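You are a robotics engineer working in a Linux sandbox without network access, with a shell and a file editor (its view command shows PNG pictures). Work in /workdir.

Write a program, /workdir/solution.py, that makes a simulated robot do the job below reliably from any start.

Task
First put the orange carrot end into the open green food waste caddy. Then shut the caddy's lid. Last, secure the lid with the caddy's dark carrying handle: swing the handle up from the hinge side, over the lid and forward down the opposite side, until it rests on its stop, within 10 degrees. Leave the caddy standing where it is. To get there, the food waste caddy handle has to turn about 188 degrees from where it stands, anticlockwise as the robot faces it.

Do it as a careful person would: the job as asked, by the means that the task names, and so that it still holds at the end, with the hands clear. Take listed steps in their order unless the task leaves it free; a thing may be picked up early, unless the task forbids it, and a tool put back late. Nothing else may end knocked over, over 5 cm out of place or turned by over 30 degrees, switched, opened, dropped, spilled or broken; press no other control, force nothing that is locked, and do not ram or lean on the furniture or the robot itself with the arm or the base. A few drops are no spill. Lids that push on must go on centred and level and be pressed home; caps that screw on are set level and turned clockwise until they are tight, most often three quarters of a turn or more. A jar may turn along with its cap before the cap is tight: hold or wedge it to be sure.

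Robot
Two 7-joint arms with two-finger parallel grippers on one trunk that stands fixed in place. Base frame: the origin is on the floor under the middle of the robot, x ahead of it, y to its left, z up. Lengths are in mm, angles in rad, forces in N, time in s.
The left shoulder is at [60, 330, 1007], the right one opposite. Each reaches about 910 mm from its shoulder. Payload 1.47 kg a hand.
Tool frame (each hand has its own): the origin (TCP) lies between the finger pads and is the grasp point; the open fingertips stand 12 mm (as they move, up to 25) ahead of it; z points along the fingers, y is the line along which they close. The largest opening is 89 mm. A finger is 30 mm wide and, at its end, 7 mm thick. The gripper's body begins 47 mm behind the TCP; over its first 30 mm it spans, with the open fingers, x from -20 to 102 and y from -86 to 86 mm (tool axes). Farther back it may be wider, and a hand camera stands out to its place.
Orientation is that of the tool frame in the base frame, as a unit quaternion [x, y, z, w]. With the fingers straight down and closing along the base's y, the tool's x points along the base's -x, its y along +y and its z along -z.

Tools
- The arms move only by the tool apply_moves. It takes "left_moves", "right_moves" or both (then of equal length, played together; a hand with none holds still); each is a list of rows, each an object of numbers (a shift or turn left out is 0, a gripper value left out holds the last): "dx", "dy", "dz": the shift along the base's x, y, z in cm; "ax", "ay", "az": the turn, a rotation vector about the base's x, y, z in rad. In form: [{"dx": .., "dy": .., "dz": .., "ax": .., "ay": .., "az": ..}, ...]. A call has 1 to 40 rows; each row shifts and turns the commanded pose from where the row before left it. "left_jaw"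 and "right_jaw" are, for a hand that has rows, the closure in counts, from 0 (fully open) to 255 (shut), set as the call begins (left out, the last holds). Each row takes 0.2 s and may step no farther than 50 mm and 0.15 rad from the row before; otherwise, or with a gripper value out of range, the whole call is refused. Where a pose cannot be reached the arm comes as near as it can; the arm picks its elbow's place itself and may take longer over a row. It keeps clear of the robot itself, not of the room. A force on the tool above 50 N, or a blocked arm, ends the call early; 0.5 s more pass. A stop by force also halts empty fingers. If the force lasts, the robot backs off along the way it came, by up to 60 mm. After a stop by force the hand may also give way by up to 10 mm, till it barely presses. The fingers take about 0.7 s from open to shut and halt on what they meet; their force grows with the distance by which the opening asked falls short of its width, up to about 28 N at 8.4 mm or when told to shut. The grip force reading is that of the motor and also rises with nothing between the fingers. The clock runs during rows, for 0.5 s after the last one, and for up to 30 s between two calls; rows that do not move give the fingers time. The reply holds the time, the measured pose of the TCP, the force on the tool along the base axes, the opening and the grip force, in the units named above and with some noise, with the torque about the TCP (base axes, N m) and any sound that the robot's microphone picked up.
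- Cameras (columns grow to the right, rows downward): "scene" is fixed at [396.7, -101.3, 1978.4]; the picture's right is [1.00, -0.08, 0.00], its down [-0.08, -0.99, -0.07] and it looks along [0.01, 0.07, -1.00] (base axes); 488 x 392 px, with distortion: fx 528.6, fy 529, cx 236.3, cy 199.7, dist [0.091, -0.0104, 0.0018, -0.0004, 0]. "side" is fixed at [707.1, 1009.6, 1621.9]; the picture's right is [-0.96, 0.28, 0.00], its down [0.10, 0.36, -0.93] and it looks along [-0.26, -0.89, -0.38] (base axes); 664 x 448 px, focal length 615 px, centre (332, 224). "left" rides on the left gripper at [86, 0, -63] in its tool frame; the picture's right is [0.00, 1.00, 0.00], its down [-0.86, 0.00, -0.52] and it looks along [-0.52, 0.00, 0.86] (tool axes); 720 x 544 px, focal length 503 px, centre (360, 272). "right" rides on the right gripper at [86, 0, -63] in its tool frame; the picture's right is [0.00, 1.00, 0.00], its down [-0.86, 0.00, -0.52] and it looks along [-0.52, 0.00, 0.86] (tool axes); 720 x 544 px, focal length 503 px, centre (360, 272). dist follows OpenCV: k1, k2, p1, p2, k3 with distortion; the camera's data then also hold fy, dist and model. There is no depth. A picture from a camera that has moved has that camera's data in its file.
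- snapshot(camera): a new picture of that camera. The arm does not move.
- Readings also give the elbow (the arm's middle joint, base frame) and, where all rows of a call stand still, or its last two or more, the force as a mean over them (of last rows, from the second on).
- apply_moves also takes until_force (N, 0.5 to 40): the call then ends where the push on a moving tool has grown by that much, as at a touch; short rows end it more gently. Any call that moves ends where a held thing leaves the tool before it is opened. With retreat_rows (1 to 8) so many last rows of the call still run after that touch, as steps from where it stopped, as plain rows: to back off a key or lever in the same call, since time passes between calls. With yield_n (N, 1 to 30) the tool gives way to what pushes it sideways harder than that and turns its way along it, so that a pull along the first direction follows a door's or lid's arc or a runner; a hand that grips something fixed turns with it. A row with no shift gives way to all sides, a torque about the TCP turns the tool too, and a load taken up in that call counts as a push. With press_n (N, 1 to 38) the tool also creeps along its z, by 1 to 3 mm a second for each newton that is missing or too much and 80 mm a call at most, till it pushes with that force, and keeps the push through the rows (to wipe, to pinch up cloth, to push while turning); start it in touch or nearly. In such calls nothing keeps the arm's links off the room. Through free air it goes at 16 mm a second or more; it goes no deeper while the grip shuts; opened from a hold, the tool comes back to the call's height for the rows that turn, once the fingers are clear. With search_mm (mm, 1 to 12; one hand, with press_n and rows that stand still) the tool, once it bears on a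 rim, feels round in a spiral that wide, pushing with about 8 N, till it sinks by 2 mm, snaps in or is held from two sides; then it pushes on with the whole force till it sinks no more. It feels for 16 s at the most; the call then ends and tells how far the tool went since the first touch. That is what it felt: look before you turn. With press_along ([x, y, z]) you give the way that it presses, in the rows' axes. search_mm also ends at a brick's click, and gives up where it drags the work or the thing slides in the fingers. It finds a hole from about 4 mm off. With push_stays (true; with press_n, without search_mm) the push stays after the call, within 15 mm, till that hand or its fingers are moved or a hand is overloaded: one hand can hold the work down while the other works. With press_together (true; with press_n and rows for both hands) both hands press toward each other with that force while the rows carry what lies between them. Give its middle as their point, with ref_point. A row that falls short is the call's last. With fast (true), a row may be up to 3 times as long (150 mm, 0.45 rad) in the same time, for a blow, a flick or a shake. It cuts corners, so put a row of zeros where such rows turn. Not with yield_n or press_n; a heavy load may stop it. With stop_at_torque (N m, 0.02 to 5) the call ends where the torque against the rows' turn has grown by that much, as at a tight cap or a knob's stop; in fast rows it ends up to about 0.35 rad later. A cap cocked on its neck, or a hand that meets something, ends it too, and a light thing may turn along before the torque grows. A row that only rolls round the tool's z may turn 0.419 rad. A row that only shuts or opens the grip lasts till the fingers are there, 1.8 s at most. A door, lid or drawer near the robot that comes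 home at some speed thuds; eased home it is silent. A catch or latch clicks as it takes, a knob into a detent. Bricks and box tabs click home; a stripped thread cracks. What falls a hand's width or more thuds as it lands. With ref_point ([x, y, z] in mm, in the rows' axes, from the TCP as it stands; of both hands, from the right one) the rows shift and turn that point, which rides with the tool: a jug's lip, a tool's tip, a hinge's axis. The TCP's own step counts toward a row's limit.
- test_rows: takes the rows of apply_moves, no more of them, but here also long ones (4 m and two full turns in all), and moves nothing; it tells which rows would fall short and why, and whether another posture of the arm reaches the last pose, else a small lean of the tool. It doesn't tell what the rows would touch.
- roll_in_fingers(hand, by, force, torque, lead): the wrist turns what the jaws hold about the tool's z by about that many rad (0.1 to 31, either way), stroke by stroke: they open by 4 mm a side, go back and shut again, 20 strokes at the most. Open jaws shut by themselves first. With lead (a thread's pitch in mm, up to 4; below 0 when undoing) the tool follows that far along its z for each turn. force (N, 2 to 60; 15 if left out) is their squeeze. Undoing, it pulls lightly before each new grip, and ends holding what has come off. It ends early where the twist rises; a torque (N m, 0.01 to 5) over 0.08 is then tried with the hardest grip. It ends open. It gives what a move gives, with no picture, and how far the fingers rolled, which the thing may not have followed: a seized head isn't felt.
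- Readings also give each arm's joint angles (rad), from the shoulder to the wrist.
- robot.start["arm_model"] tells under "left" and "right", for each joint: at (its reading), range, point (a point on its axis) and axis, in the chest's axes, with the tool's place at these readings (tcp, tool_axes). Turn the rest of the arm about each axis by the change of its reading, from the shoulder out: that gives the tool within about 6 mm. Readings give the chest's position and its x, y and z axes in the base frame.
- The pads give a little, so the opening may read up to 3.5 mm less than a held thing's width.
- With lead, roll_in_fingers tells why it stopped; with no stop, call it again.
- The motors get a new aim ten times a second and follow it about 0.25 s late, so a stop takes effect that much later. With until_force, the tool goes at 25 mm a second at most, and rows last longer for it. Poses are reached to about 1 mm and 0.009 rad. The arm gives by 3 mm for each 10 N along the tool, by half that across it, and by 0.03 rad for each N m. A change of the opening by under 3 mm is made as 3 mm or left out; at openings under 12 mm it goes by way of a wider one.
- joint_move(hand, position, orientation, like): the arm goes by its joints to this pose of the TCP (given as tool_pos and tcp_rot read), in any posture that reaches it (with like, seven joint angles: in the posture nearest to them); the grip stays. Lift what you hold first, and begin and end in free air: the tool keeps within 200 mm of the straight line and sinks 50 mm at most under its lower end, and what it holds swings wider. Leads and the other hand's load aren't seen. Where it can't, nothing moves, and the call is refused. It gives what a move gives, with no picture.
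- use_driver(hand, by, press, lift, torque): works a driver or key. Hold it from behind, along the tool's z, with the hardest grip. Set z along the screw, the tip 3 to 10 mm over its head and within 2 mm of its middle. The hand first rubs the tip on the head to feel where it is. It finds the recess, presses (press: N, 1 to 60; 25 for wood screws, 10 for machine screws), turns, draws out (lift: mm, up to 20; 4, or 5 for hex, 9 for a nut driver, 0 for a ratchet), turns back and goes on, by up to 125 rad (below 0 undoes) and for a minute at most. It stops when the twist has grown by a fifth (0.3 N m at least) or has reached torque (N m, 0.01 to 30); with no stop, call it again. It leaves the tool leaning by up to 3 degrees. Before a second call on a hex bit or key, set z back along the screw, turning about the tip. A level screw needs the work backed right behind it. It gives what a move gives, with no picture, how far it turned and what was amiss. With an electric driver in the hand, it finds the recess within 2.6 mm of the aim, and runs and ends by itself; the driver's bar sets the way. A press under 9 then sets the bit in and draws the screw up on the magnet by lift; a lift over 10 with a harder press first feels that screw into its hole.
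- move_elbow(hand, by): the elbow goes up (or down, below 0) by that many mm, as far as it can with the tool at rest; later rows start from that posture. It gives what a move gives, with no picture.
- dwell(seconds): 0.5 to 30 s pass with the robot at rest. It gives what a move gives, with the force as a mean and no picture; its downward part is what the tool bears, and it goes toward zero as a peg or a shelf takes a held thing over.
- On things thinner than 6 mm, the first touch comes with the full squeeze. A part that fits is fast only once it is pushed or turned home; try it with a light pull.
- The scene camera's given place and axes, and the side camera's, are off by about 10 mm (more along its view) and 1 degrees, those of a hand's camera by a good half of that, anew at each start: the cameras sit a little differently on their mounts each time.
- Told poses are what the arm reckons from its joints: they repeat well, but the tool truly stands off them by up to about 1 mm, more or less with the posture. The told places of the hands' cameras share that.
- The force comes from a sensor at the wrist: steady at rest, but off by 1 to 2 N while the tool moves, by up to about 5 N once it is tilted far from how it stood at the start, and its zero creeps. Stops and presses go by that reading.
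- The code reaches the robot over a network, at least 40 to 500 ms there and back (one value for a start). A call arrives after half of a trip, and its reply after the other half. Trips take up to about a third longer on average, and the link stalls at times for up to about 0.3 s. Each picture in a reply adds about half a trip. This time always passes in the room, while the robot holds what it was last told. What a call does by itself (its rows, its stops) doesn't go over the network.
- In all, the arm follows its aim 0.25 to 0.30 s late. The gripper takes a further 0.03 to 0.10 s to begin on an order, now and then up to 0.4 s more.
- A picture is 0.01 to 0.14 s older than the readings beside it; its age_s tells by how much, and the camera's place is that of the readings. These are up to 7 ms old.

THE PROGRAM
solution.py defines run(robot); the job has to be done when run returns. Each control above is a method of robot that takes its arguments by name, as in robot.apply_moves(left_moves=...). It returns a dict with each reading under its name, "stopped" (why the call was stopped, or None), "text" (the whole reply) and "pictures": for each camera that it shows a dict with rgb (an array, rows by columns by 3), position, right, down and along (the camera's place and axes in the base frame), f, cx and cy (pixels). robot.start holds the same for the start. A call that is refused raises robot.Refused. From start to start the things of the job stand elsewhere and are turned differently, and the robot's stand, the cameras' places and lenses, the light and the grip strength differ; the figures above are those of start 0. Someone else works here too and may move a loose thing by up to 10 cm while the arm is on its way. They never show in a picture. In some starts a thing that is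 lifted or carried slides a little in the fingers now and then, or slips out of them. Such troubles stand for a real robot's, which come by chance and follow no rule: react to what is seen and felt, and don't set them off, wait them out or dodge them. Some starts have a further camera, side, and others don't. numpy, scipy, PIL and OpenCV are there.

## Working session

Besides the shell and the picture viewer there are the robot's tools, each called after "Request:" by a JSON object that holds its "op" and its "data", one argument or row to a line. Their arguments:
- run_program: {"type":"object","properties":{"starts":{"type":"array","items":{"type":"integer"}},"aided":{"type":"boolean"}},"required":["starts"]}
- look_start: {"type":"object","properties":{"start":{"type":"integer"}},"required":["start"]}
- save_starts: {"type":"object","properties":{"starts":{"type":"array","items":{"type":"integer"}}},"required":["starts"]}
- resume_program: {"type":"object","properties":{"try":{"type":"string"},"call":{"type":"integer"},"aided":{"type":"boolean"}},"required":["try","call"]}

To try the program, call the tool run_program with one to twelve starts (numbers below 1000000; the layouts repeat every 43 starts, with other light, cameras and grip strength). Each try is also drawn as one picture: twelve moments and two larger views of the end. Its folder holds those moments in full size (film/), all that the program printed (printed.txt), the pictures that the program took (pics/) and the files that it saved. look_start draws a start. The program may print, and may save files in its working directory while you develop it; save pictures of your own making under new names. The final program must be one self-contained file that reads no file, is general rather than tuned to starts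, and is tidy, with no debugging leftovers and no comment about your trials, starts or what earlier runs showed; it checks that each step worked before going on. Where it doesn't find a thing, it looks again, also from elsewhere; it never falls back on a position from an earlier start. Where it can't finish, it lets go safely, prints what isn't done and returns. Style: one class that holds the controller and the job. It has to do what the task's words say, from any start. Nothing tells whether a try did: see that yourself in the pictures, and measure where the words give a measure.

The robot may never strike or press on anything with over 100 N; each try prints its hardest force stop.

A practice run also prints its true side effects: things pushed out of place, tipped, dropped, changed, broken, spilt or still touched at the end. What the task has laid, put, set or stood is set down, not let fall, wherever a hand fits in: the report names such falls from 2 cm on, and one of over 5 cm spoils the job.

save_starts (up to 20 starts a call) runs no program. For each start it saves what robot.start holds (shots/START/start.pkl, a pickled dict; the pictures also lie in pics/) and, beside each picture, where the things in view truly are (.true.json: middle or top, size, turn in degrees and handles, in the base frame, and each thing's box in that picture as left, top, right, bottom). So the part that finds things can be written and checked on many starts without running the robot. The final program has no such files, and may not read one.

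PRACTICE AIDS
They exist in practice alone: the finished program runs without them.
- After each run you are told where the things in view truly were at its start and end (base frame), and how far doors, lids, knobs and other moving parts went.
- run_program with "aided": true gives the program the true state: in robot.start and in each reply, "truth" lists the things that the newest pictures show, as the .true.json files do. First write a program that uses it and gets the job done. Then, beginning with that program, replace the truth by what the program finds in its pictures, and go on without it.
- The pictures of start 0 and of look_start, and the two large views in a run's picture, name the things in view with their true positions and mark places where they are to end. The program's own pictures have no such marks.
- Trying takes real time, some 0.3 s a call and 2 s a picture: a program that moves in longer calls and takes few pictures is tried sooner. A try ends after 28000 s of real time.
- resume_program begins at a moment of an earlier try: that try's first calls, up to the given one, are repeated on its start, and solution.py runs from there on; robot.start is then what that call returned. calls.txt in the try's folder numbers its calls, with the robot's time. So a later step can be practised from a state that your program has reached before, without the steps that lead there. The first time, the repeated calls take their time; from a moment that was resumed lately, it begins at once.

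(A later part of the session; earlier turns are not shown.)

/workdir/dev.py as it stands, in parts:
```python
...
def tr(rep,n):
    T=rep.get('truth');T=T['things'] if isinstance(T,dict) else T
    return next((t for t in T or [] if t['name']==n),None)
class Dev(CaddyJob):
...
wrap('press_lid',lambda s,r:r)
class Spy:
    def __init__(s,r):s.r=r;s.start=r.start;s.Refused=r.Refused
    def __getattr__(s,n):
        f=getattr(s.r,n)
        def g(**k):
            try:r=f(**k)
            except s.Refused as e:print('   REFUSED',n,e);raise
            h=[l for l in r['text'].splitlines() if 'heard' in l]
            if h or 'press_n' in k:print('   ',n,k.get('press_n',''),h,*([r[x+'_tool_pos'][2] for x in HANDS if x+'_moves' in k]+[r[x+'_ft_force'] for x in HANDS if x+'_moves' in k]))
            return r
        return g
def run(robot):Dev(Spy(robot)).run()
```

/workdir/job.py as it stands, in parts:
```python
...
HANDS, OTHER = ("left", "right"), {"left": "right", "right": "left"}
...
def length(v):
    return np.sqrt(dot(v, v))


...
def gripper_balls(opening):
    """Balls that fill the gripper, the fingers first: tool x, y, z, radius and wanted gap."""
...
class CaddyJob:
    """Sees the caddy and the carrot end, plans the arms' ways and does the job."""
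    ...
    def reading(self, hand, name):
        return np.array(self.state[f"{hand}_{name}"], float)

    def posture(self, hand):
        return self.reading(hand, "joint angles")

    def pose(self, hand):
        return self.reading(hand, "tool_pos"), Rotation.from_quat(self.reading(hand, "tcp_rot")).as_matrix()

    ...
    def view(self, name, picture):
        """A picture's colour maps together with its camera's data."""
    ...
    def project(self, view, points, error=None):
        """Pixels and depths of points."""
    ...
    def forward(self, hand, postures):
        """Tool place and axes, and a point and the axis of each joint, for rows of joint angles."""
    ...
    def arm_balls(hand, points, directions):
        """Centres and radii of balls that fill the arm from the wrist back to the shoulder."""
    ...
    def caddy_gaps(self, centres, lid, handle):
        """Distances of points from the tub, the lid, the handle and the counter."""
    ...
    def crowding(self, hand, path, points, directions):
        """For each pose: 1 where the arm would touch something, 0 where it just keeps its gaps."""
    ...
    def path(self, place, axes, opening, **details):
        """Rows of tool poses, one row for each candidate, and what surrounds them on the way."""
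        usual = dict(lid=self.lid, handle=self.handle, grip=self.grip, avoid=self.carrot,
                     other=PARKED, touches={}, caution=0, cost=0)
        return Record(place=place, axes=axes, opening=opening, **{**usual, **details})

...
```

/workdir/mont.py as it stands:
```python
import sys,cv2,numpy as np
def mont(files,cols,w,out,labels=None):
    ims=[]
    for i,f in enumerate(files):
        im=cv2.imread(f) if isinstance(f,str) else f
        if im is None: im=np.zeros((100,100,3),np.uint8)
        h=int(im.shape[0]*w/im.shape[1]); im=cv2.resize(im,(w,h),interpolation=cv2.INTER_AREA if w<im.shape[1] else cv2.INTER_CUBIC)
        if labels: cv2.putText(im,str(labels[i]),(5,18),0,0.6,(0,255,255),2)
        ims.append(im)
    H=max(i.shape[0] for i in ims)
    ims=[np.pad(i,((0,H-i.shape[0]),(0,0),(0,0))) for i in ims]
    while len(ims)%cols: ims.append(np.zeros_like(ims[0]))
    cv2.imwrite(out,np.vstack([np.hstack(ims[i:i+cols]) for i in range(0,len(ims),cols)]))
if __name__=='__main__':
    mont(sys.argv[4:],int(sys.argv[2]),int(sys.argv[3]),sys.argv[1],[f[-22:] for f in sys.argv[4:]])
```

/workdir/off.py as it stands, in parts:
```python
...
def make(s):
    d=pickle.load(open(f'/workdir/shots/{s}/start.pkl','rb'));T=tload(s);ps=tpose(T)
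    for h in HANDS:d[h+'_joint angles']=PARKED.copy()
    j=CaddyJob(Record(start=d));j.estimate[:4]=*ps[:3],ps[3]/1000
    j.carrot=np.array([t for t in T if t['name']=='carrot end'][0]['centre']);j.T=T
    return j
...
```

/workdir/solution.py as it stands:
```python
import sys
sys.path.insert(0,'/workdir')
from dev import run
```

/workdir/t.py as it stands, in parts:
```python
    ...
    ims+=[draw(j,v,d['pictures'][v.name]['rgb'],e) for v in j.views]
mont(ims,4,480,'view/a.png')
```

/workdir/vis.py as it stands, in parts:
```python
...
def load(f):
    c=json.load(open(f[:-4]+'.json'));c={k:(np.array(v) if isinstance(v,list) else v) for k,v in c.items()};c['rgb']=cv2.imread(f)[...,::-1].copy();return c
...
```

```bash
cd /workdir
head -40 runs/014_start0/printed.txt | cut -c1-230
```

```text
[  10.7] hop_along left True dq 0.00  (0.0s)
[  16.3] hop_along right True dq 0.01  (0.0s)
Done: find the caddy
[  16.3] spot_carrot [486.13 115.6  924.16] | T [496.0, 112.0, 912.0] (0.0s)
[  16.3] best_plan put_path right cost 0.2 fault 0.06 v [  0.   -10.58   7.91  -0.21  -0.12   0.93] q [-1.32 -0.95  1.    1.47  0.71  1.94  0.71] (8.6s)
[  16.3] best_plan <lambda> right cost 0.1 fault 0.00 v [  4.     1.11 520.     0.77] q [-0.19 -0.77  0.17  1.6   0.44  1.42  0.13] (0.3s)
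[  29.2] hop_along right True dq 0.01  (0.0s)
[  30.3] look ('right',) True o [494.41 -57.5  907.25] yaw 71.3 lid 108.1 sd [2.18 1.15 4.48] | T [499.0, -57.0, 994.0] yaw 161.0 lid 108.0 h -94.0 (0.3s)
[  30.3] best_plan <lambda> right cost 0.1 fault 0.00 v [  2.5    0.83 419.41  -1.6 ] q [-0.04 -0.68  0.83  1.7  -0.07  1.24 -0.34] (0.3s)
[  34.0] hop_along right True dq 0.02  (0.0s)
[  35.1] look ('right',) True o [497.69 -56.09 901.07] yaw 71.1 lid 108.1 sd [1.23 0.69 1.63] | T [499.0, -57.0, 994.0] yaw 161.0 lid 108.0 h -94.0 (0.3s)
[  35.1] best_plan <lambda> right cost 0.1 fault 0.00 v [ -1.4    0.5  442.11  -3.79] q [-0.58 -0.02  0.18  1.37  0.71  1.78  0.68] (0.3s)
[  40.5] hop_along right True dq 0.08  (0.0s)
[  41.6] look ('right',) True o [497.86 -56.33 900.37] yaw 71.4 lid 108.0 sd [0.73 0.65 0.96] | T [499.0, -57.0, 994.0] yaw 161.0 lid 108.0 h -94.0 (0.3s)
[  41.6] best_plan pick_path right cost 0.3 fault 0.20 v [-1.15  0.05  0.23] q [ 0.74  0.56  0.15  1.1  -0.13  1.51 -1.12] (1.1s)
[  53.7] hop_along right True dq 0.04  (0.0s)
[  54.8] look ('right',) True o [498.01 -56.24 900.36] yaw 71.3 lid 108.0 sd [0.79 0.78 0.96] | T [499.0, -57.0, 994.0] yaw 161.0 lid 108.0 h -94.0 (0.2s)
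[  54.8] spot_carrot [495.83 113.44 912.36] | T [496.0, 112.0, 912.0] (0.0s)
[  54.8] adapt ok (0.5s)
[  61.2] move right True miss [ 0.32 -0.26 -0.37] F [0.2 0.6 0.2] w 70.0 stop None [] (0.0s)
[  68.9] move right True miss [-0.77  0.25 -1.5 ] F [0.2 0.6 0.4] w 32.5 stop None [] (0.0s)
[  76.8] hop_along right True dq 0.03  (0.0s)
[  78.0] look ('right',) True o [506.88 -58.78 900.35] yaw 78.4 lid 108.1 sd [0.77 0.75 0.96] | T [508.0, -60.0, 994.0] yaw 168.0 lid 108.0 h -94.0 (0.2s)
[  78.0] adapt ok (0.7s)
[  90.3] move right True miss [-0.01  0.32  0.78] F [0.1 0.7 0.3] w 32.5 stop None [] (0.0s)
[ 102.4] move right True miss [ 0.31 -0.13 -0.93] F [0.6 0.5 0.4] w 42.0 stop None [] (0.0s)
[ 103.6] look ('right',) True o [506.85 -58.84 900.34] yaw 78.5 lid 108.0 sd [0.77 0.75 0.96] | T [508.0, -60.0, 994.0] yaw 168.0 lid 108.0 h -94.0 (0.2s)
[ 103.6] spot_carrot [740.07 256.32 912.34] | T [490.0, -73.0, 916.0] (0.0s)
[ 103.6] carrot_in_caddy True (0.0s)
Done: put the carrot end into the caddy
[ 103.6] best_plan <lambda> right cost 0.3 fault 0.14 v [0.86 0.86 9.86 0.1  0.76 0.36] q [-0.3  -0.83  0.57  1.75  0.01  1.52  0.7 ] (8.1s)
[ 119.1] hop_along right True dq 0.01  (0.0s)
[ 120.3] look ('right',) True o [506.69 -58.71 900.07] yaw 78.5 lid 107.9 sd [0.66 0.57 0.84] | T [508.0, -60.0, 994.0] yaw 168.0 lid 108.0 h -94.0 (0.3s)
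[ 120.3] adapt ok (1.1s)
[ 141.4] move right True miss [ 0.22 -0.17 -0.01] F [0.6 0.3 1.2] w 54.8 stop None [] (0.0s)
[ 142.6] look ('right',) True o [506.58 -58.75 899.84] yaw 79.0 lid 2.5 sd [0.66 0.49 0.69] | T [508.0, -60.0, 994.0] yaw 169.0 lid 2.6 h -94.0 (0.3s)
[ 142.6] best_plan press_path left cost 0.2 fault 0.33 v [ 2.46 -0.12  2.25] q [ 0.46  0.43  0.28  0.83 -0.12  1.77 -0.  ] (1.1s)
[ 147.8] hop_along right True dq 0.01  (0.0s)
[ 155.5] hop_along left True dq 0.00  (0.0s)
[ 156.7] look ('left',) True o [506.53 -58.8  899.79] yaw 78.2 lid 2.4 sd [0.63 0.63 0.67] | T [508.0, -60.0, 994.0] yaw 169.0 lid 2.6 h -94.0 (0.3s)
```

View /workdir/runs/014_start0/film.png

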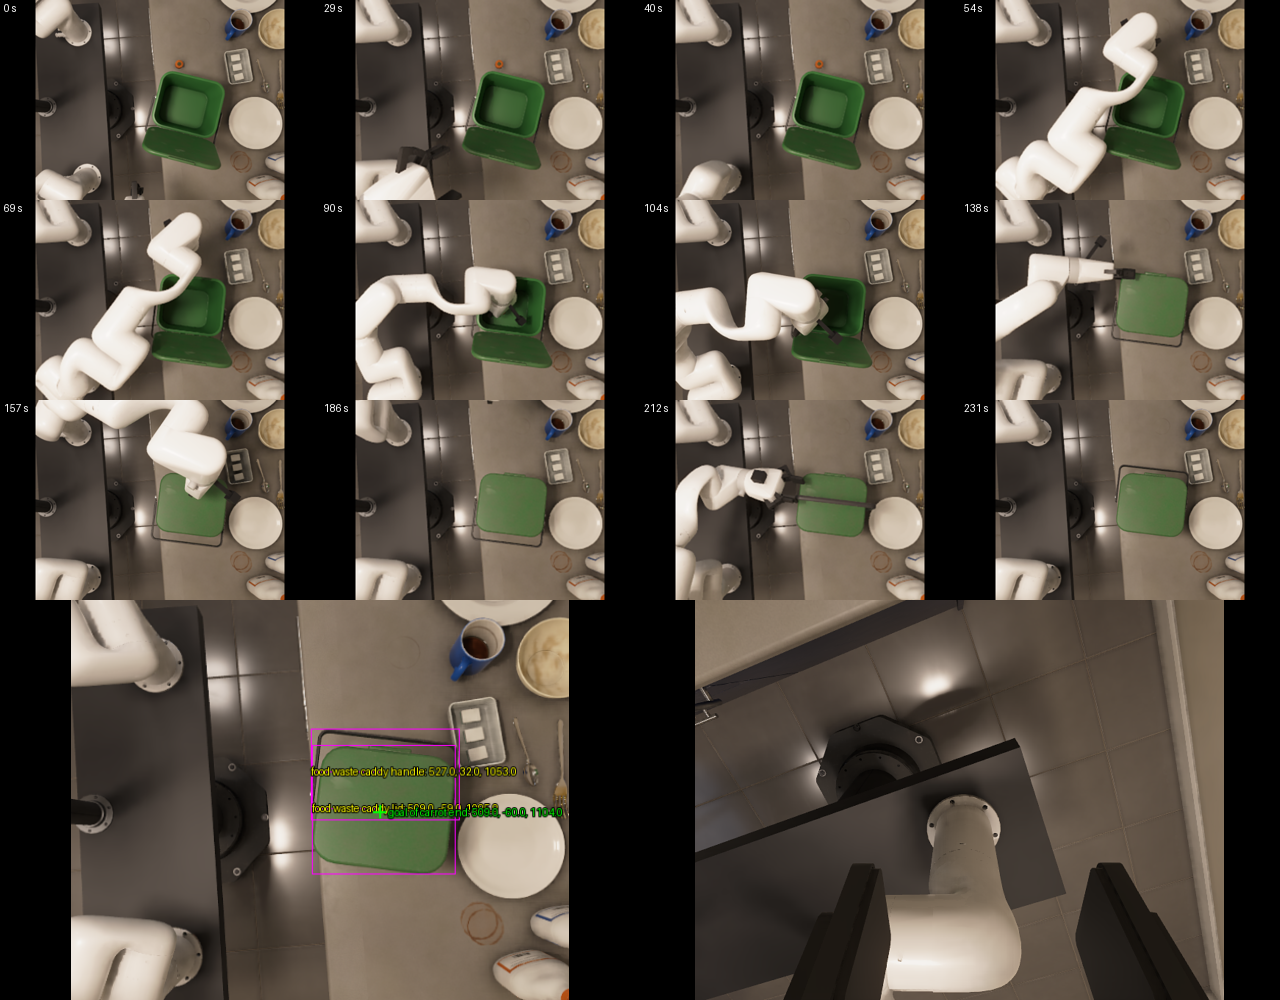

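```bash
cd /workdir; ls runs/014_start0 runs/014_start0/film; sed -n 1,200p runs/014_start0/calls.txt | cut -c1-260 | awk 'NR>=34 && NR<=56'
```

```text
runs/014_start0:
calls.txt
film
film.png
pics
printed.txt
solution.py

runs/014_start0/film:
00_0s.png
01_29s.png
02_40s.png
03_54s.png
04_69s.png
05_90s.png
06_104s.png
07_138s.png
08_157s.png
09_186s.png
10_212s.png
11_231s.png
34 64.0 s apply_moves
35 68.9 s apply_moves
36 71.4 s joint_move
37 72.8 s joint_move
38 74.3 s joint_move
39 75.7 s joint_move
40 76.8 s joint_move
41 78.0 s dwell
42 78.1 s snapshot
43 78.3 s snapshot
44 78.5 s snapshot
45 90.3 s apply_moves
46 92.2 s apply_moves
47 102.4 s apply_moves
48 103.6 s dwell
49 103.7 s snapshot
50 103.9 s snapshot
51 104.1 s snapshot
52 114.3 s apply_moves
53 116.9 s joint_move
54 118.2 s joint_move
55 119.1 s joint_move
56 120.3 s dwell
```

```bash
cd /workdir; python - <<'E'
s=open('dev.py').read()
i=s.index('class Spy')
s=s[:i]+'''class Spy:
    def __init__(s,r):s.r=r;s.start=r.start;s.Refused=r.Refused;s.log=[];s.last=r.start;s.job=None
    def __getattr__(s,n):
        f=getattr(s.r,n)
        def g(**k):
            try:r=f(**k)
            except s.Refused as e:print('   REFUSED',n,e);raise
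            j=s.job;s.log.append((n,k,{a:b for a,b in r.items() if a!='pictures'},j.estimate.copy(),j.handle))
            if n=='snapshot':return r
            h=[l for l in r['text'].splitlines() if 'heard' in l]
            if h or 'press_n' in k:print('   ',len(s.log),n,k.get('press_n',''),h,*([r[x+'_tool_pos'][2] for x in HANDS if x+'_moves' in k]+[r[x+'_ft_force'] for x in HANDS if x+'_moves' in k]))
            for nm in('food waste caddy','carrot end'):
                a,b=tr(s.last,nm),tr(r,nm)
                if a and b and (length(np.array(a['centre'])-b['centre'])>1.5 or nm[0]=='f' and abs(a['yaw']-b['yaw'])>1.5) and (nm[0]=='f' or not j.grip and min(r[x+'_finger_force'] for x in HANDS)>=0 and not any(25<r[x+'_grip_width']<45 for x in HANDS)):print('   MOVED',len(s.log),n,nm,a['centre'],a['yaw'],'->',b['centre'],b['yaw'])
            if n=='joint_move':
                hd=k['hand'];Q=np.linspace(s.last[hd+'_joint angles'],r[hd+'_joint angles'],8);p,R,P,A=(v[None] for v in j.forward(hd,Q))
                c=j.crowding(hd,j.path(p,R,r[hd+'_grip_width'],other=np.array(r[OTHER[hd]+'_joint angles'])),P,A)[0][0];dq=np.abs(Q[-1]-k['like']).max()
                if c.max()>0 or dq>.12:print('   HOP',len(s.log),'crowd',c,'dq',round(dq,2))
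            s.last=r
            return r
        return g
def run(robot):
    s=Spy(robot);s.job=Dev(s)
    try:s.job.run()
    finally:pickle.dump(({k:v for k,v in robot.start.items() if k!='pictures'},s.log),open('log.pkl','wb'))
'''
open('dev.py','w').write(s)
E
```

```text
(no output)
```

Request:
{"op": "run_program", "data": {
  "starts": [0],
  "aided": true
}}

```text
start 0: the program ran to its end; ended at 228 s after 103 calls; force stops 0; side effects: none; picture: runs/015_start0/film.png
truly, at the start (base frame, mm): carrot end middle [496.0, 112.0, 912.0], turned -164.0 degrees; food waste caddy middle [499.0, -57.0, 994.0], turned 161.0 degrees; food waste caddy lid middle [457.0, -180.0, 1179.0], turned to 108.0 degrees (shut 0.0, open 108.0); food waste caddy handle middle [469.0, -146.0, 1053.0], turned to -94.0 degrees (shut -94.0, open 94.0); spray bottle trigger middle [724.0, -376.0, 1125.0], turned to -0.0 degrees (shut 0.0, open 20.0)
truly, at the end (base frame, mm): food waste caddy middle [499.0, -57.0, 994.0], turned 162.0 degrees; food waste caddy lid middle [500.0, -57.0, 1095.0], turned to -0.0 degrees (shut 0.0, open 108.0); food waste caddy handle middle [529.0, 31.0, 1053.0], turned to 94.0 degrees (shut -94.0, open 94.0)
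truly, parts that move: food waste caddy lid turns from 0 (shut) to 108 (open) degrees: 108 at the start, -0 to 108 on the way, -0 at the end; food waste caddy handle turns from -94 (shut) to 94 (open) degrees: -94 at the start, -94 to 94 on the way, 94 at the end; spray bottle trigger turns from 0 (shut) to 20 (open) degrees: -0 at the start, -0 to -0 on the way, -0 at the end; top kitchen unit drawer slides from 0 (shut) to 460 (open) mm: 0 at the start, 0 to 0 on the way, 0 at the end; second kitchen unit drawer slides from 0 (shut) to 460 (open) mm: 0 at the start, 0 to 0 on the way, 0 at the end; limescale spray trigger turns from 0 (shut) to 20 (open) degrees: -0 at the start, -0 to -0 on the way, -0 at the end
2.0] spot_carrot [741.47 254.33 912.24] | T [486.0, -57.0, 916.0] (0.0s)
[ 102.0] carrot_in_caddy True (0.0s)
Done: put the carrot end into the caddy
[ 102.0] best_plan <lambda> right cost 0.3 fault 0.15 v [ 0.79  0.59 14.3   0.1   0.66  0.2 ] q [-0.13 -0.8   0.48  1.74  0.01  1.57  0.82] (9.1s)
[ 114.8] hop_along left True dq 0.01  (0.0s)
[ 118.8] hop_along right True dq 0.01  (0.0s)
[ 119.9] look ('right',) True o [498.71 -56.65 900.29] yaw 71.2 lid 108.0 sd [0.68 0.63 0.9 ] | T [499.0, -57.0, 994.0] yaw 161.0 lid 108.0 h -94.0 (0.3s)
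[ 119.9] adapt ok (1.1s)
[ 141.2] move right True miss [0.37 0.14 0.14] F [0.8 0.3 0.8] w 54.8 stop None [] (0.0s)
[ 142.3] look ('right',) True o [498.3  -56.75 900.03] yaw 71.7 lid 2.4 sd [0.64 0.55 0.72] | T [499.0, -57.0, 994.0] yaw 161.0 lid 2.6 h -94.0 (0.3s)
[ 142.3] best_plan press_path left cost 0.2 fault 0.33 v [-3.83 -0.12  2.36] q [ 0.46  0.43  0.29  0.83 -0.13  1.77 -0.01] (1.1s)
[ 149.2] hop_along right True dq 0.01  (0.0s)
[ 155.3] hop_along left True dq 0.02  (0.0s)
[ 156.5] look ('left',) True o [498.81 -57.28 899.78] yaw 70.9 lid 3.0 sd [0.56 0.59 0.69] | T [499.0, -57.0, 994.0] yaw 161.0 lid 2.6 h -94.0 (0.3s)
[ 156.5] adapt ok (0.2s)
[ 160.7] move left True miss [ 0.01  0.78 -0.03] F [0.  0.6 0.3] w 0.0 stop None [] (0.0s)
    77 apply_moves 10 [] 1131.9 [0.1, 0.8, 10.3]
    78 apply_moves 16 ['heard: click'] 1127.0 [-0.3, 1.2, 15.1]
[ 168.6] move left False miss [ -0.69  -1.32 -12.13] F [0.3 0.2 0. ] w 0.0 stop None [] (0.0s)
[ 169.8] look ('left',) True o [498.92 -57.49 899.68] yaw 71.0 lid 0.1 sd [0.55 0.57 0.67] | T [499.0, -57.0, 994.0] yaw 161.0 lid -0.0 h -94.0 (0.3s)
[ 169.8] press_lid True (1.9s)
Done: shut the lid
[ 169.8] best_plan <lambda> right cost 0.5 fault 0.28 v [ 0.63 -0.79 12.51 -0.07  1.86  0.33] q [ 0.26 -0.67  1.    2.4  -0.67  1.4   0.4 ] (10.0s)
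[ 186.2] hop_along left True dq 0.01  (0.0s)
[ 192.6] hop_along right True dq 0.01  (0.0s)
[ 193.7] look ('right',) True o [498.83 -57.59 899.68] yaw 71.3 lid -0.5 sd [0.58 0.56 0.67] | T [499.0, -57.0, 994.0] yaw 161.0 lid -0.0 h -94.0 (0.2s)
[ 193.7] adapt ok (1.4s)
[ 218.6] move right True miss [-0.77  0.2   0.01] F [0.9 0.1 1.3] w 54.8 stop None [] (0.0s)
[ 219.8] look ('right',) True o [499.19 -57.58 899.68] yaw 71.4 lid -0.6 sd [0.58 0.56 0.67] | T [499.0, -57.0, 994.0] yaw 162.0 lid -0.0 h 94.0 (0.2s)
[ 219.8] measure_handle -4.589341692789953 (0.0s)
Done: swing the handle onto its stop
[ 228.0] hop_along right True dq 0.01  (0.0s)
```

```bash
cd /workdir; cp solution.py sol_dev.py; cat > solution.py <<'E'
def run(robot):
    s=robot.start
    print(s['right_joint angles'],s['right_tool_pos'],[(t['centre'],t['yaw']) for t in s['truth'] if t['name']=='food waste caddy'])
E
```

```text
(no output)
```

Request:
{"op": "resume_program", "data": {
  "try": "014_start0",
  "call": 35,
  "aided": true
}}

```text
start 0: the program ran to its end; ended at 69 s after 0 calls; force stops 0; side effects: carrot end is still touched; picture: runs/016_start0/film.png
truly, at the start (base frame, mm): carrot end middle [496.0, 112.0, 912.0], turned -164.0 degrees; food waste caddy middle [499.0, -57.0, 994.0], turned 161.0 degrees; food waste caddy lid middle [457.0, -180.0, 1179.0], turned to 108.0 degrees (shut 0.0, open 108.0); food waste caddy handle middle [469.0, -146.0, 1053.0], turned to -94.0 degrees (shut -94.0, open 94.0); spray bottle trigger middle [724.0, -376.0, 1125.0], turned to -0.0 degrees (shut 0.0, open 20.0)
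truly, at the end (base frame, mm): carrot end middle [495.0, 117.0, 1011.0], turned -164.0 degrees; food waste caddy middle [508.0, -60.0, 994.0], turned 168.0 degrees; food waste caddy lid middle [482.0, -187.0, 1179.0], turned to 108.0 degrees (shut 0.0, open 108.0); food waste caddy handle middle [489.0, -151.0, 1053.0], turned to -94.0 degrees (shut -94.0, open 94.0); dishwasher tablet middle [717.0, 118.0, 911.0], turned -86.0 degrees; dishwasher tablet middle [720.0, 80.0, 911.0], turned -83.0 degrees; tablet dish middle [720.0, 80.0, 917.0], turned -86.0 degrees; dishwasher tablet middle [723.0, 42.0, 911.0], turned -80.0 degrees; mug middle [715.0, 225.0, 947.0], turned -130.0 degrees; top kitchen unit drawer middle [634.0, 297.0, 772.0], slid to 0.0 (shut 0.0, open 460.0); teaspoon middle [815.0, 40.0, 907.0], turned -82.0 degrees; side plate middle [765.0, -140.0, 910.0], turned -90.0 degrees; cereal bowl middle [870.0, 200.0, 934.0], turned -90.0 degrees; fork middle [880.0, 0.0, 911.0], turned -96.0 degrees; dinner plate middle [792.0, 420.0, 912.0], turned -90.0 degrees
truly, parts that move: food waste caddy lid turns from 0 (shut) to 108 (open) degrees: 108 at the start, 108 to 108 on the way, 108 at the end; food waste caddy handle turns from -94 (shut) to 94 (open) degrees: -94 at the start, -94 to -94 on the way, -94 at the end; spray bottle trigger turns from 0 (shut) to 20 (open) degrees: -0 at the start, -0 to -0 on the way, -0 at the end; limescale spray trigger turns from 0 (shut) to 20 (open) degrees: -0 at the start, -0 to -0 on the way, -0 at the end; top kitchen unit drawer slides from 0 (shut) to 460 (open) mm: 0 at the start, 0 to 0 on the way, 0 at the end; second kitchen unit drawer slides from 0 (shut) to 460 (open) mm: 0 at the start, 0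 to 0 on the way, 0 at the end
[0.693, 0.595, 0.208, 1.051, -0.157, 1.534, -1.115] [493.7, 117.6, 1027.5] [([508.0, -60.0, 994.0], 168.0)]
```

Request:
{"op": "resume_program", "data": {
  "try": "014_start0",
  "call": 37,
  "aided": true
}}

```text
start 0: the program ran to its end; ended at 73 s after 0 calls; force stops 0; side effects: carrot end is still touched; picture: runs/017_start0/film.png
truly, at the start (base frame, mm): carrot end middle [496.0, 112.0, 912.0], turned -164.0 degrees; food waste caddy middle [499.0, -57.0, 994.0], turned 161.0 degrees; food waste caddy lid middle [457.0, -180.0, 1179.0], turned to 108.0 degrees (shut 0.0, open 108.0); food waste caddy handle middle [469.0, -146.0, 1053.0], turned to -94.0 degrees (shut -94.0, open 94.0); spray bottle trigger middle [724.0, -376.0, 1125.0], turned to -0.0 degrees (shut 0.0, open 20.0)
truly, at the end (base frame, mm): carrot end middle [416.0, 7.0, 1174.0], turned 141.0 degrees; food waste caddy middle [508.0, -60.0, 994.0], turned 168.0 degrees; food waste caddy lid middle [482.0, -187.0, 1179.0], turned to 108.0 degrees (shut 0.0, open 108.0); food waste caddy handle middle [489.0, -151.0, 1053.0], turned to -94.0 degrees (shut -94.0, open 94.0); dishwasher tablet middle [723.0, 42.0, 911.0], turned -80.0 degrees; dishwasher tablet middle [720.0, 80.0, 911.0], turned -83.0 degrees; tablet dish middle [720.0, 80.0, 917.0], turned -86.0 degrees; dishwasher tablet middle [717.0, 118.0, 911.0], turned -86.0 degrees
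truly, parts that move: food waste caddy lid turns from 0 (shut) to 108 (open) degrees: 108 at the start, 108 to 108 on the way, 108 at the end; food waste caddy handle turns from -94 (shut) to 94 (open) degrees: -94 at the start, -94 to -94 on the way, -94 at the end; spray bottle trigger turns from 0 (shut) to 20 (open) degrees: -0 at the start, -0 to -0 on the way, -0 at the end; top kitchen unit drawer slides from 0 (shut) to 460 (open) mm: 0 at the start, 0 to 0 on the way, 0 at the end
[-0.065, 0.037, 0.731, 1.4, 0.185, 1.621, -0.333] [416.7, 3.4, 1190.9] [([508.0, -60.0, 994.0], 168.0)]
```

```bash
cd /workdir; cp sol_dev.py solution.py; ls runs/015_start0 runs/015_start0/pics | head -60 | tr '\n' ' '; cat > balls.py <<'E'
from job import *
import pickle,glob,sys,vis
from mont import mont
def replay(run):
    st,log=pickle.load(open(f'runs/{run}/log.pkl','rb'));files=sorted(glob.glob(f'runs/{run}/pics/*.png'))
    names={f.split('_')[-1][:-4] for f in files};st['pictures']={n:0 for n in('scene','side','left','right') if n in names or n in HANDS}
    j=CaddyJob(Record(start=st));files=[f for f in files if not f.split('/')[-1].startswith('000')];k=0
    for i,(n,a,r,est,h) in enumerate(log):
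        if n!='snapshot':j.state=r;continue
        j.estimate=next((l[3] for l in log[i:] if l[0]!='snapshot'),est)
        yield j,i+1,a['camera'],vis.load(files[k]);k+=1
if __name__=='__main__':
    ims=[]
    for j,i,n,p in replay(sys.argv[1]):
        if n in HANDS or i not in eval(sys.argv[2]):continue
        v=j.view(n,p);im=cv2.resize(p['rgb'][...,::-1],None,fx=2,fy=2,interpolation=cv2.INTER_CUBIC);m=np.zeros(im.shape[:2],np.uint8)
        for h in HANDS:
            pl,ax=j.pose(h);g=gripper_balls(j.reading(h,'grip_width'));arm,r=j.arm_balls(h,*j.forward(h,j.posture(h)[None])[2:])
            u,d=j.project(v,np.vstack([pl+g[:,:3]@ax.T,arm[0]]))
            for a,b,c in zip(u,d,np.r_[g[:,3],r]):cv2.circle(m,(2*a+.5).astype(int).tolist(),int(2*c*v.focal[0]/b),1,-1)
        cv2.drawContours(im,cv2.findContours(m,cv2.RETR_LIST,cv2.CHAIN_APPROX_NONE)[0],-1,(255,0,255),1);ims.append(im)
    mont(ims,2,900,'view/a.png')
E
grep -n dwell runs/015_start0/calls.txt | tr '\n' ' '
```

```text
runs/015_start0: calls.txt film film.png log.pkl pics printed.txt solution.py  runs/015_start0/pics: 000_left.json 000_left.png 000_right.json 000_right.png 000_scene.json 000_scene.png 000_side.json 000_side.png 012_scene.json 012_scene.png 013_side.json 013_side.png 014_left.json 014_left.png 018_scene.json 018_scene.png 019_side.json 019_side.png 020_left.json 020_left.png 025_scene.json 025_scene.png 026_side.json 026_side.png 027_left.json 027_left.png 035_scene.json 035_scene.png 036_side.json 036_side.png 037_left.json 037_left.png 049_scene.json 049_scene.png 050_side.json 050_side.png 051_left.json 051_left.png 058_scene.json 058_scene.png 059_side.json 059_side.png 060_left.json 060_left.png 068_scene.json 068_scene.png 069_side.json 069_side.png 070_right.json 070_right.png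 8:8 32.6 s dwell 14:14 37.3 s dwell 20:20 42.8 s dwell 29:29 54.3 s dwell 40:40 76.3 s dwell 47:47 102.0 s dwell 55:55 119.9 s dwell 61:61 142.3 s dwell 72:72 156.5 s dwell 80:80 169.8 s dwell 90:90 193.7 s dwell 96:96 219.8 s dwell 
```

```bash
cd /workdir; python balls.py 015_start0 '[30,31,41,42,57,63,74,92]'
```

```text
(no output)
```

View /workdir/view/a.png

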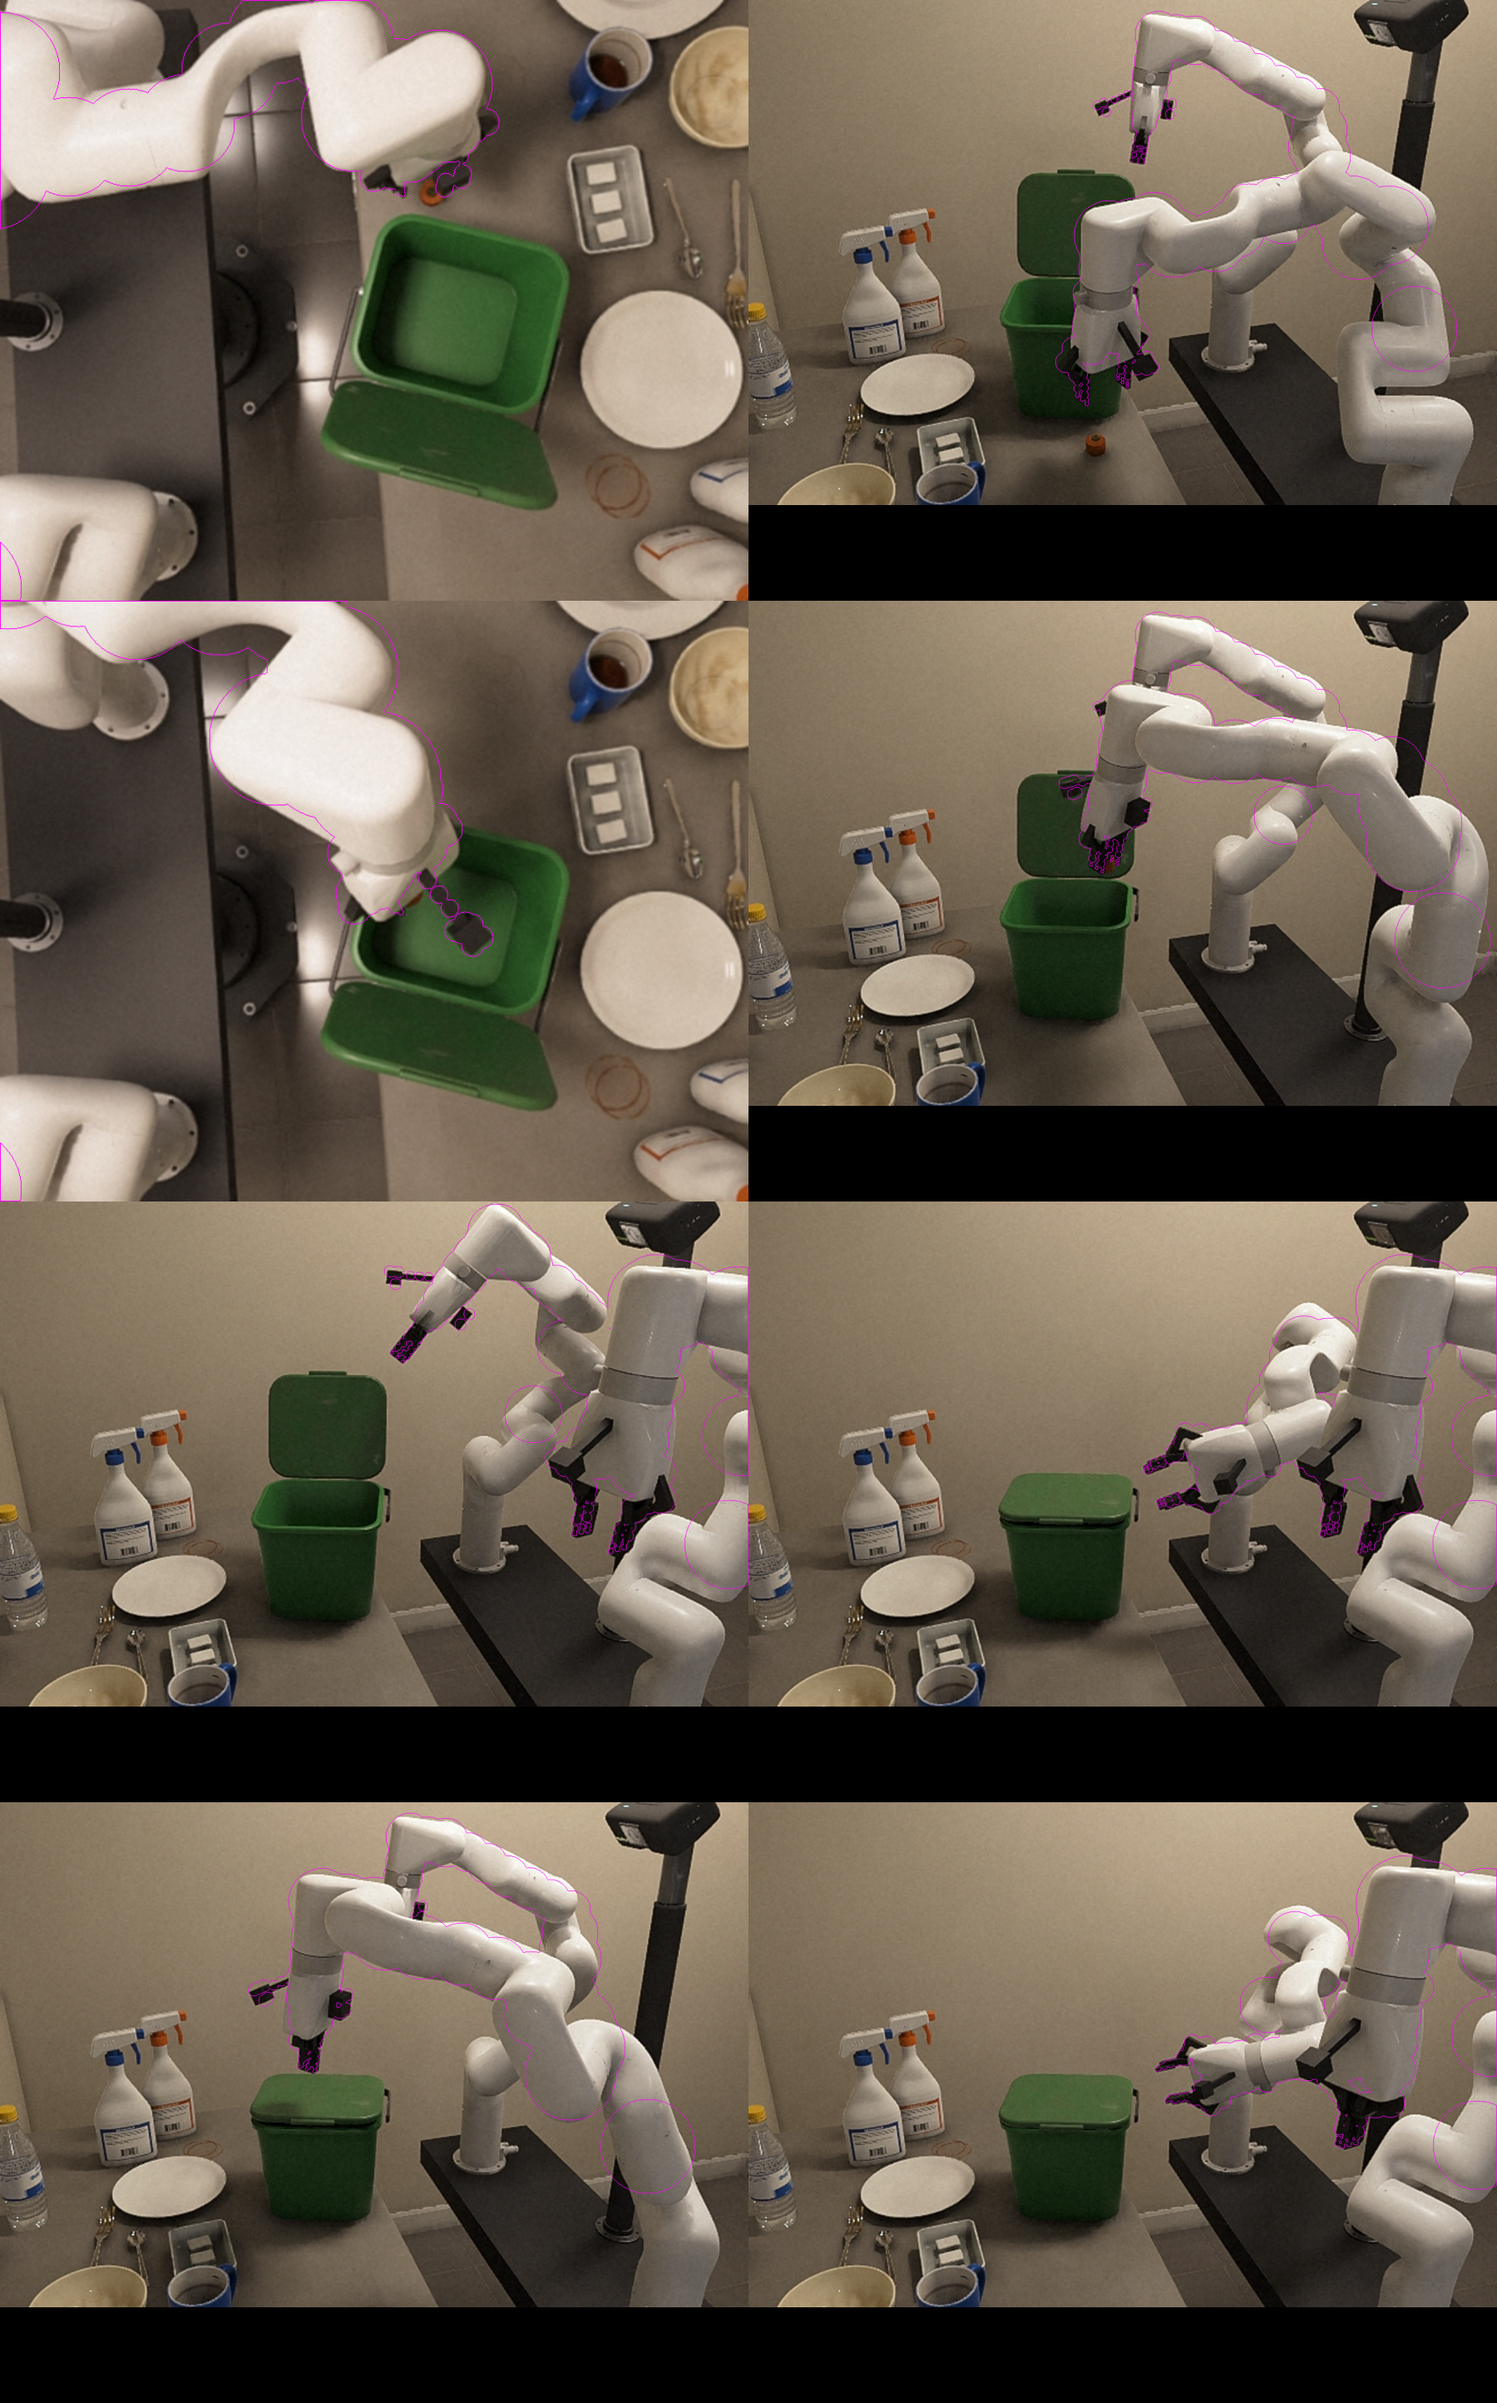

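```bash
cd /workdir; cat > solution.py <<'E'
import sys
sys.path.insert(0,'/workdir')
def run(robot):
    s=robot.start
    print(s['right_joint angles'],s['right_tool_pos'],s['right_tcp_rot'],[(t['centre'],t['yaw']) for t in s['truth'] if t['name']=='food waste caddy'])
    from off import make,np,gripper_balls
    j=make(0);j.state=s;h='right'
    pl,ax=j.pose(h);g=gripper_balls(j.reading(h,'grip_width'));arm,r=j.arm_balls(h,*j.forward(h,j.posture(h)[None])[2:])
    C=np.vstack([pl+g[:,:3]@ax.T,arm[0]]);R=np.r_[g[:,3],r]
    for k,v in j.caddy_gaps(C[None,None],j.lid,j.handle).items():v=v[0,0]-R;print(k,v[:len(g)].min(),v[:len(g)].argmin(),v[len(g):].round())
    print(j.forward(h,j.posture(h)[None])[0])
    robot.snapshot(camera='side');robot.snapshot(camera='scene')
E
sed -n 28,36p runs/014_start0/calls.txt
```

```text
28 53.7 s joint_move
29 54.8 s dwell
30 55.0 s snapshot
31 55.2 s snapshot
32 55.4 s snapshot
33 61.2 s apply_moves
34 64.0 s apply_moves
35 68.9 s apply_moves
36 71.4 s joint_move
```

Request:
{"op": "resume_program", "data": {
  "try": "014_start0",
  "call": 33,
  "aided": true
}}

```text
start 0: the program ran to its end; ended at 62 s after 2 calls; force stops 0; side effects: none; picture: runs/018_start0/film.png
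truly, at the start (base frame, mm): carrot end middle [496.0, 112.0, 912.0], turned -164.0 degrees; food waste caddy middle [499.0, -57.0, 994.0], turned 161.0 degrees; food waste caddy lid middle [457.0, -180.0, 1179.0], turned to 108.0 degrees (shut 0.0, open 108.0); food waste caddy handle middle [469.0, -146.0, 1053.0], turned to -94.0 degrees (shut -94.0, open 94.0); spray bottle trigger middle [724.0, -376.0, 1125.0], turned to -0.0 degrees (shut 0.0, open 20.0)
truly, at the end (base frame, mm): carrot end middle [496.0, 112.0, 912.0], turned -164.0 degrees; food waste caddy middle [508.0, -59.0, 994.0], turned 168.0 degrees; food waste caddy lid middle [481.0, -187.0, 1179.0], turned to 108.0 degrees (shut 0.0, open 108.0); food waste caddy handle middle [489.0, -151.0, 1053.0], turned to -94.0 degrees (shut -94.0, open 94.0); dishwasher tablet middle [717.0, 118.0, 911.0], turned -86.0 degrees; dishwasher tablet middle [720.0, 80.0, 911.0], turned -83.0 degrees; tablet dish middle [720.0, 80.0, 917.0], turned -86.0 degrees; dishwasher tablet middle [723.0, 42.0, 911.0], turned -80.0 degrees; mug middle [715.0, 225.0, 947.0], turned -130.0 degrees; top kitchen unit drawer middle [634.0, 297.0, 772.0], slid to 0.0 (shut 0.0, open 460.0); teaspoon middle [815.0, 40.0, 907.0], turned -82.0 degrees; side plate middle [765.0, -140.0, 910.0], turned -90.0 degrees; second kitchen unit drawer middle [634.0, 297.0, 630.0], slid to 0.0 (shut 0.0, open 460.0); cereal bowl middle [870.0, 200.0, 934.0], turned -90.0 degrees; fork middle [880.0, 0.0, 911.0], turned -96.0 degrees; dinner plate middle [792.0, 420.0, 912.0], turned -90.0 degrees
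truly, parts that move: food waste caddy lid turns from 0 (shut) to 108 (open) degrees: 108 at the start, 108 to 108 on the way, 108 at the end; food waste caddy handle turns from -94 (shut) to 94 (open) degrees: -94 at the start, -94 to -94 on the way, -94 at the end; spray bottle trigger turns from 0 (shut) to 20 (open) degrees: -0 at the start, -0 to -0 on the way, -0 at the end; limescale spray trigger turns from 0 (shut) to 20 (open) degrees: -0 at the start, -0 to -0 on the way, -0 at the end; top kitchen unit drawer slides from 0 (shut) to 460 (open) mm: 0 at the start, 0 to 0 on the way, 0 at the end; second kitchen unit drawer slides from 0 (shut) to 460 (open) mm: 0 at the start, 0 to 0 on the way, 0 at the end
[0.674, 0.583, 0.194, 1.353, -0.164, 1.243, -1.1] [496.2, 113.4, 928.7] [0.544, 0.839, -0.015, 0.022] [([508.0, -59.0, 994.0], 168.0)]
tub 24.83092498779297 33 [ 66.  48.  43.  43.  79.  83.  99. 121. 149. 183. 189. 162. 165. 249.]
lid 208.0835418701172 33 [232. 199. 170. 150. 109.  84.  67.  45.  35.  51. 104.  58.  49. 203.]
handle 102.5828857421875 33 [147. 119.  97.  86. 102. 105. 119. 142. 166. 192. 179. 150. 164. 213.]
counter 9.009410858154297 16 [226. 227. 228. 227. 252. 266. 284. 301. 318. 336. 267. 259. 291. 164.]
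[[495.33 113.77 927.87]]
```

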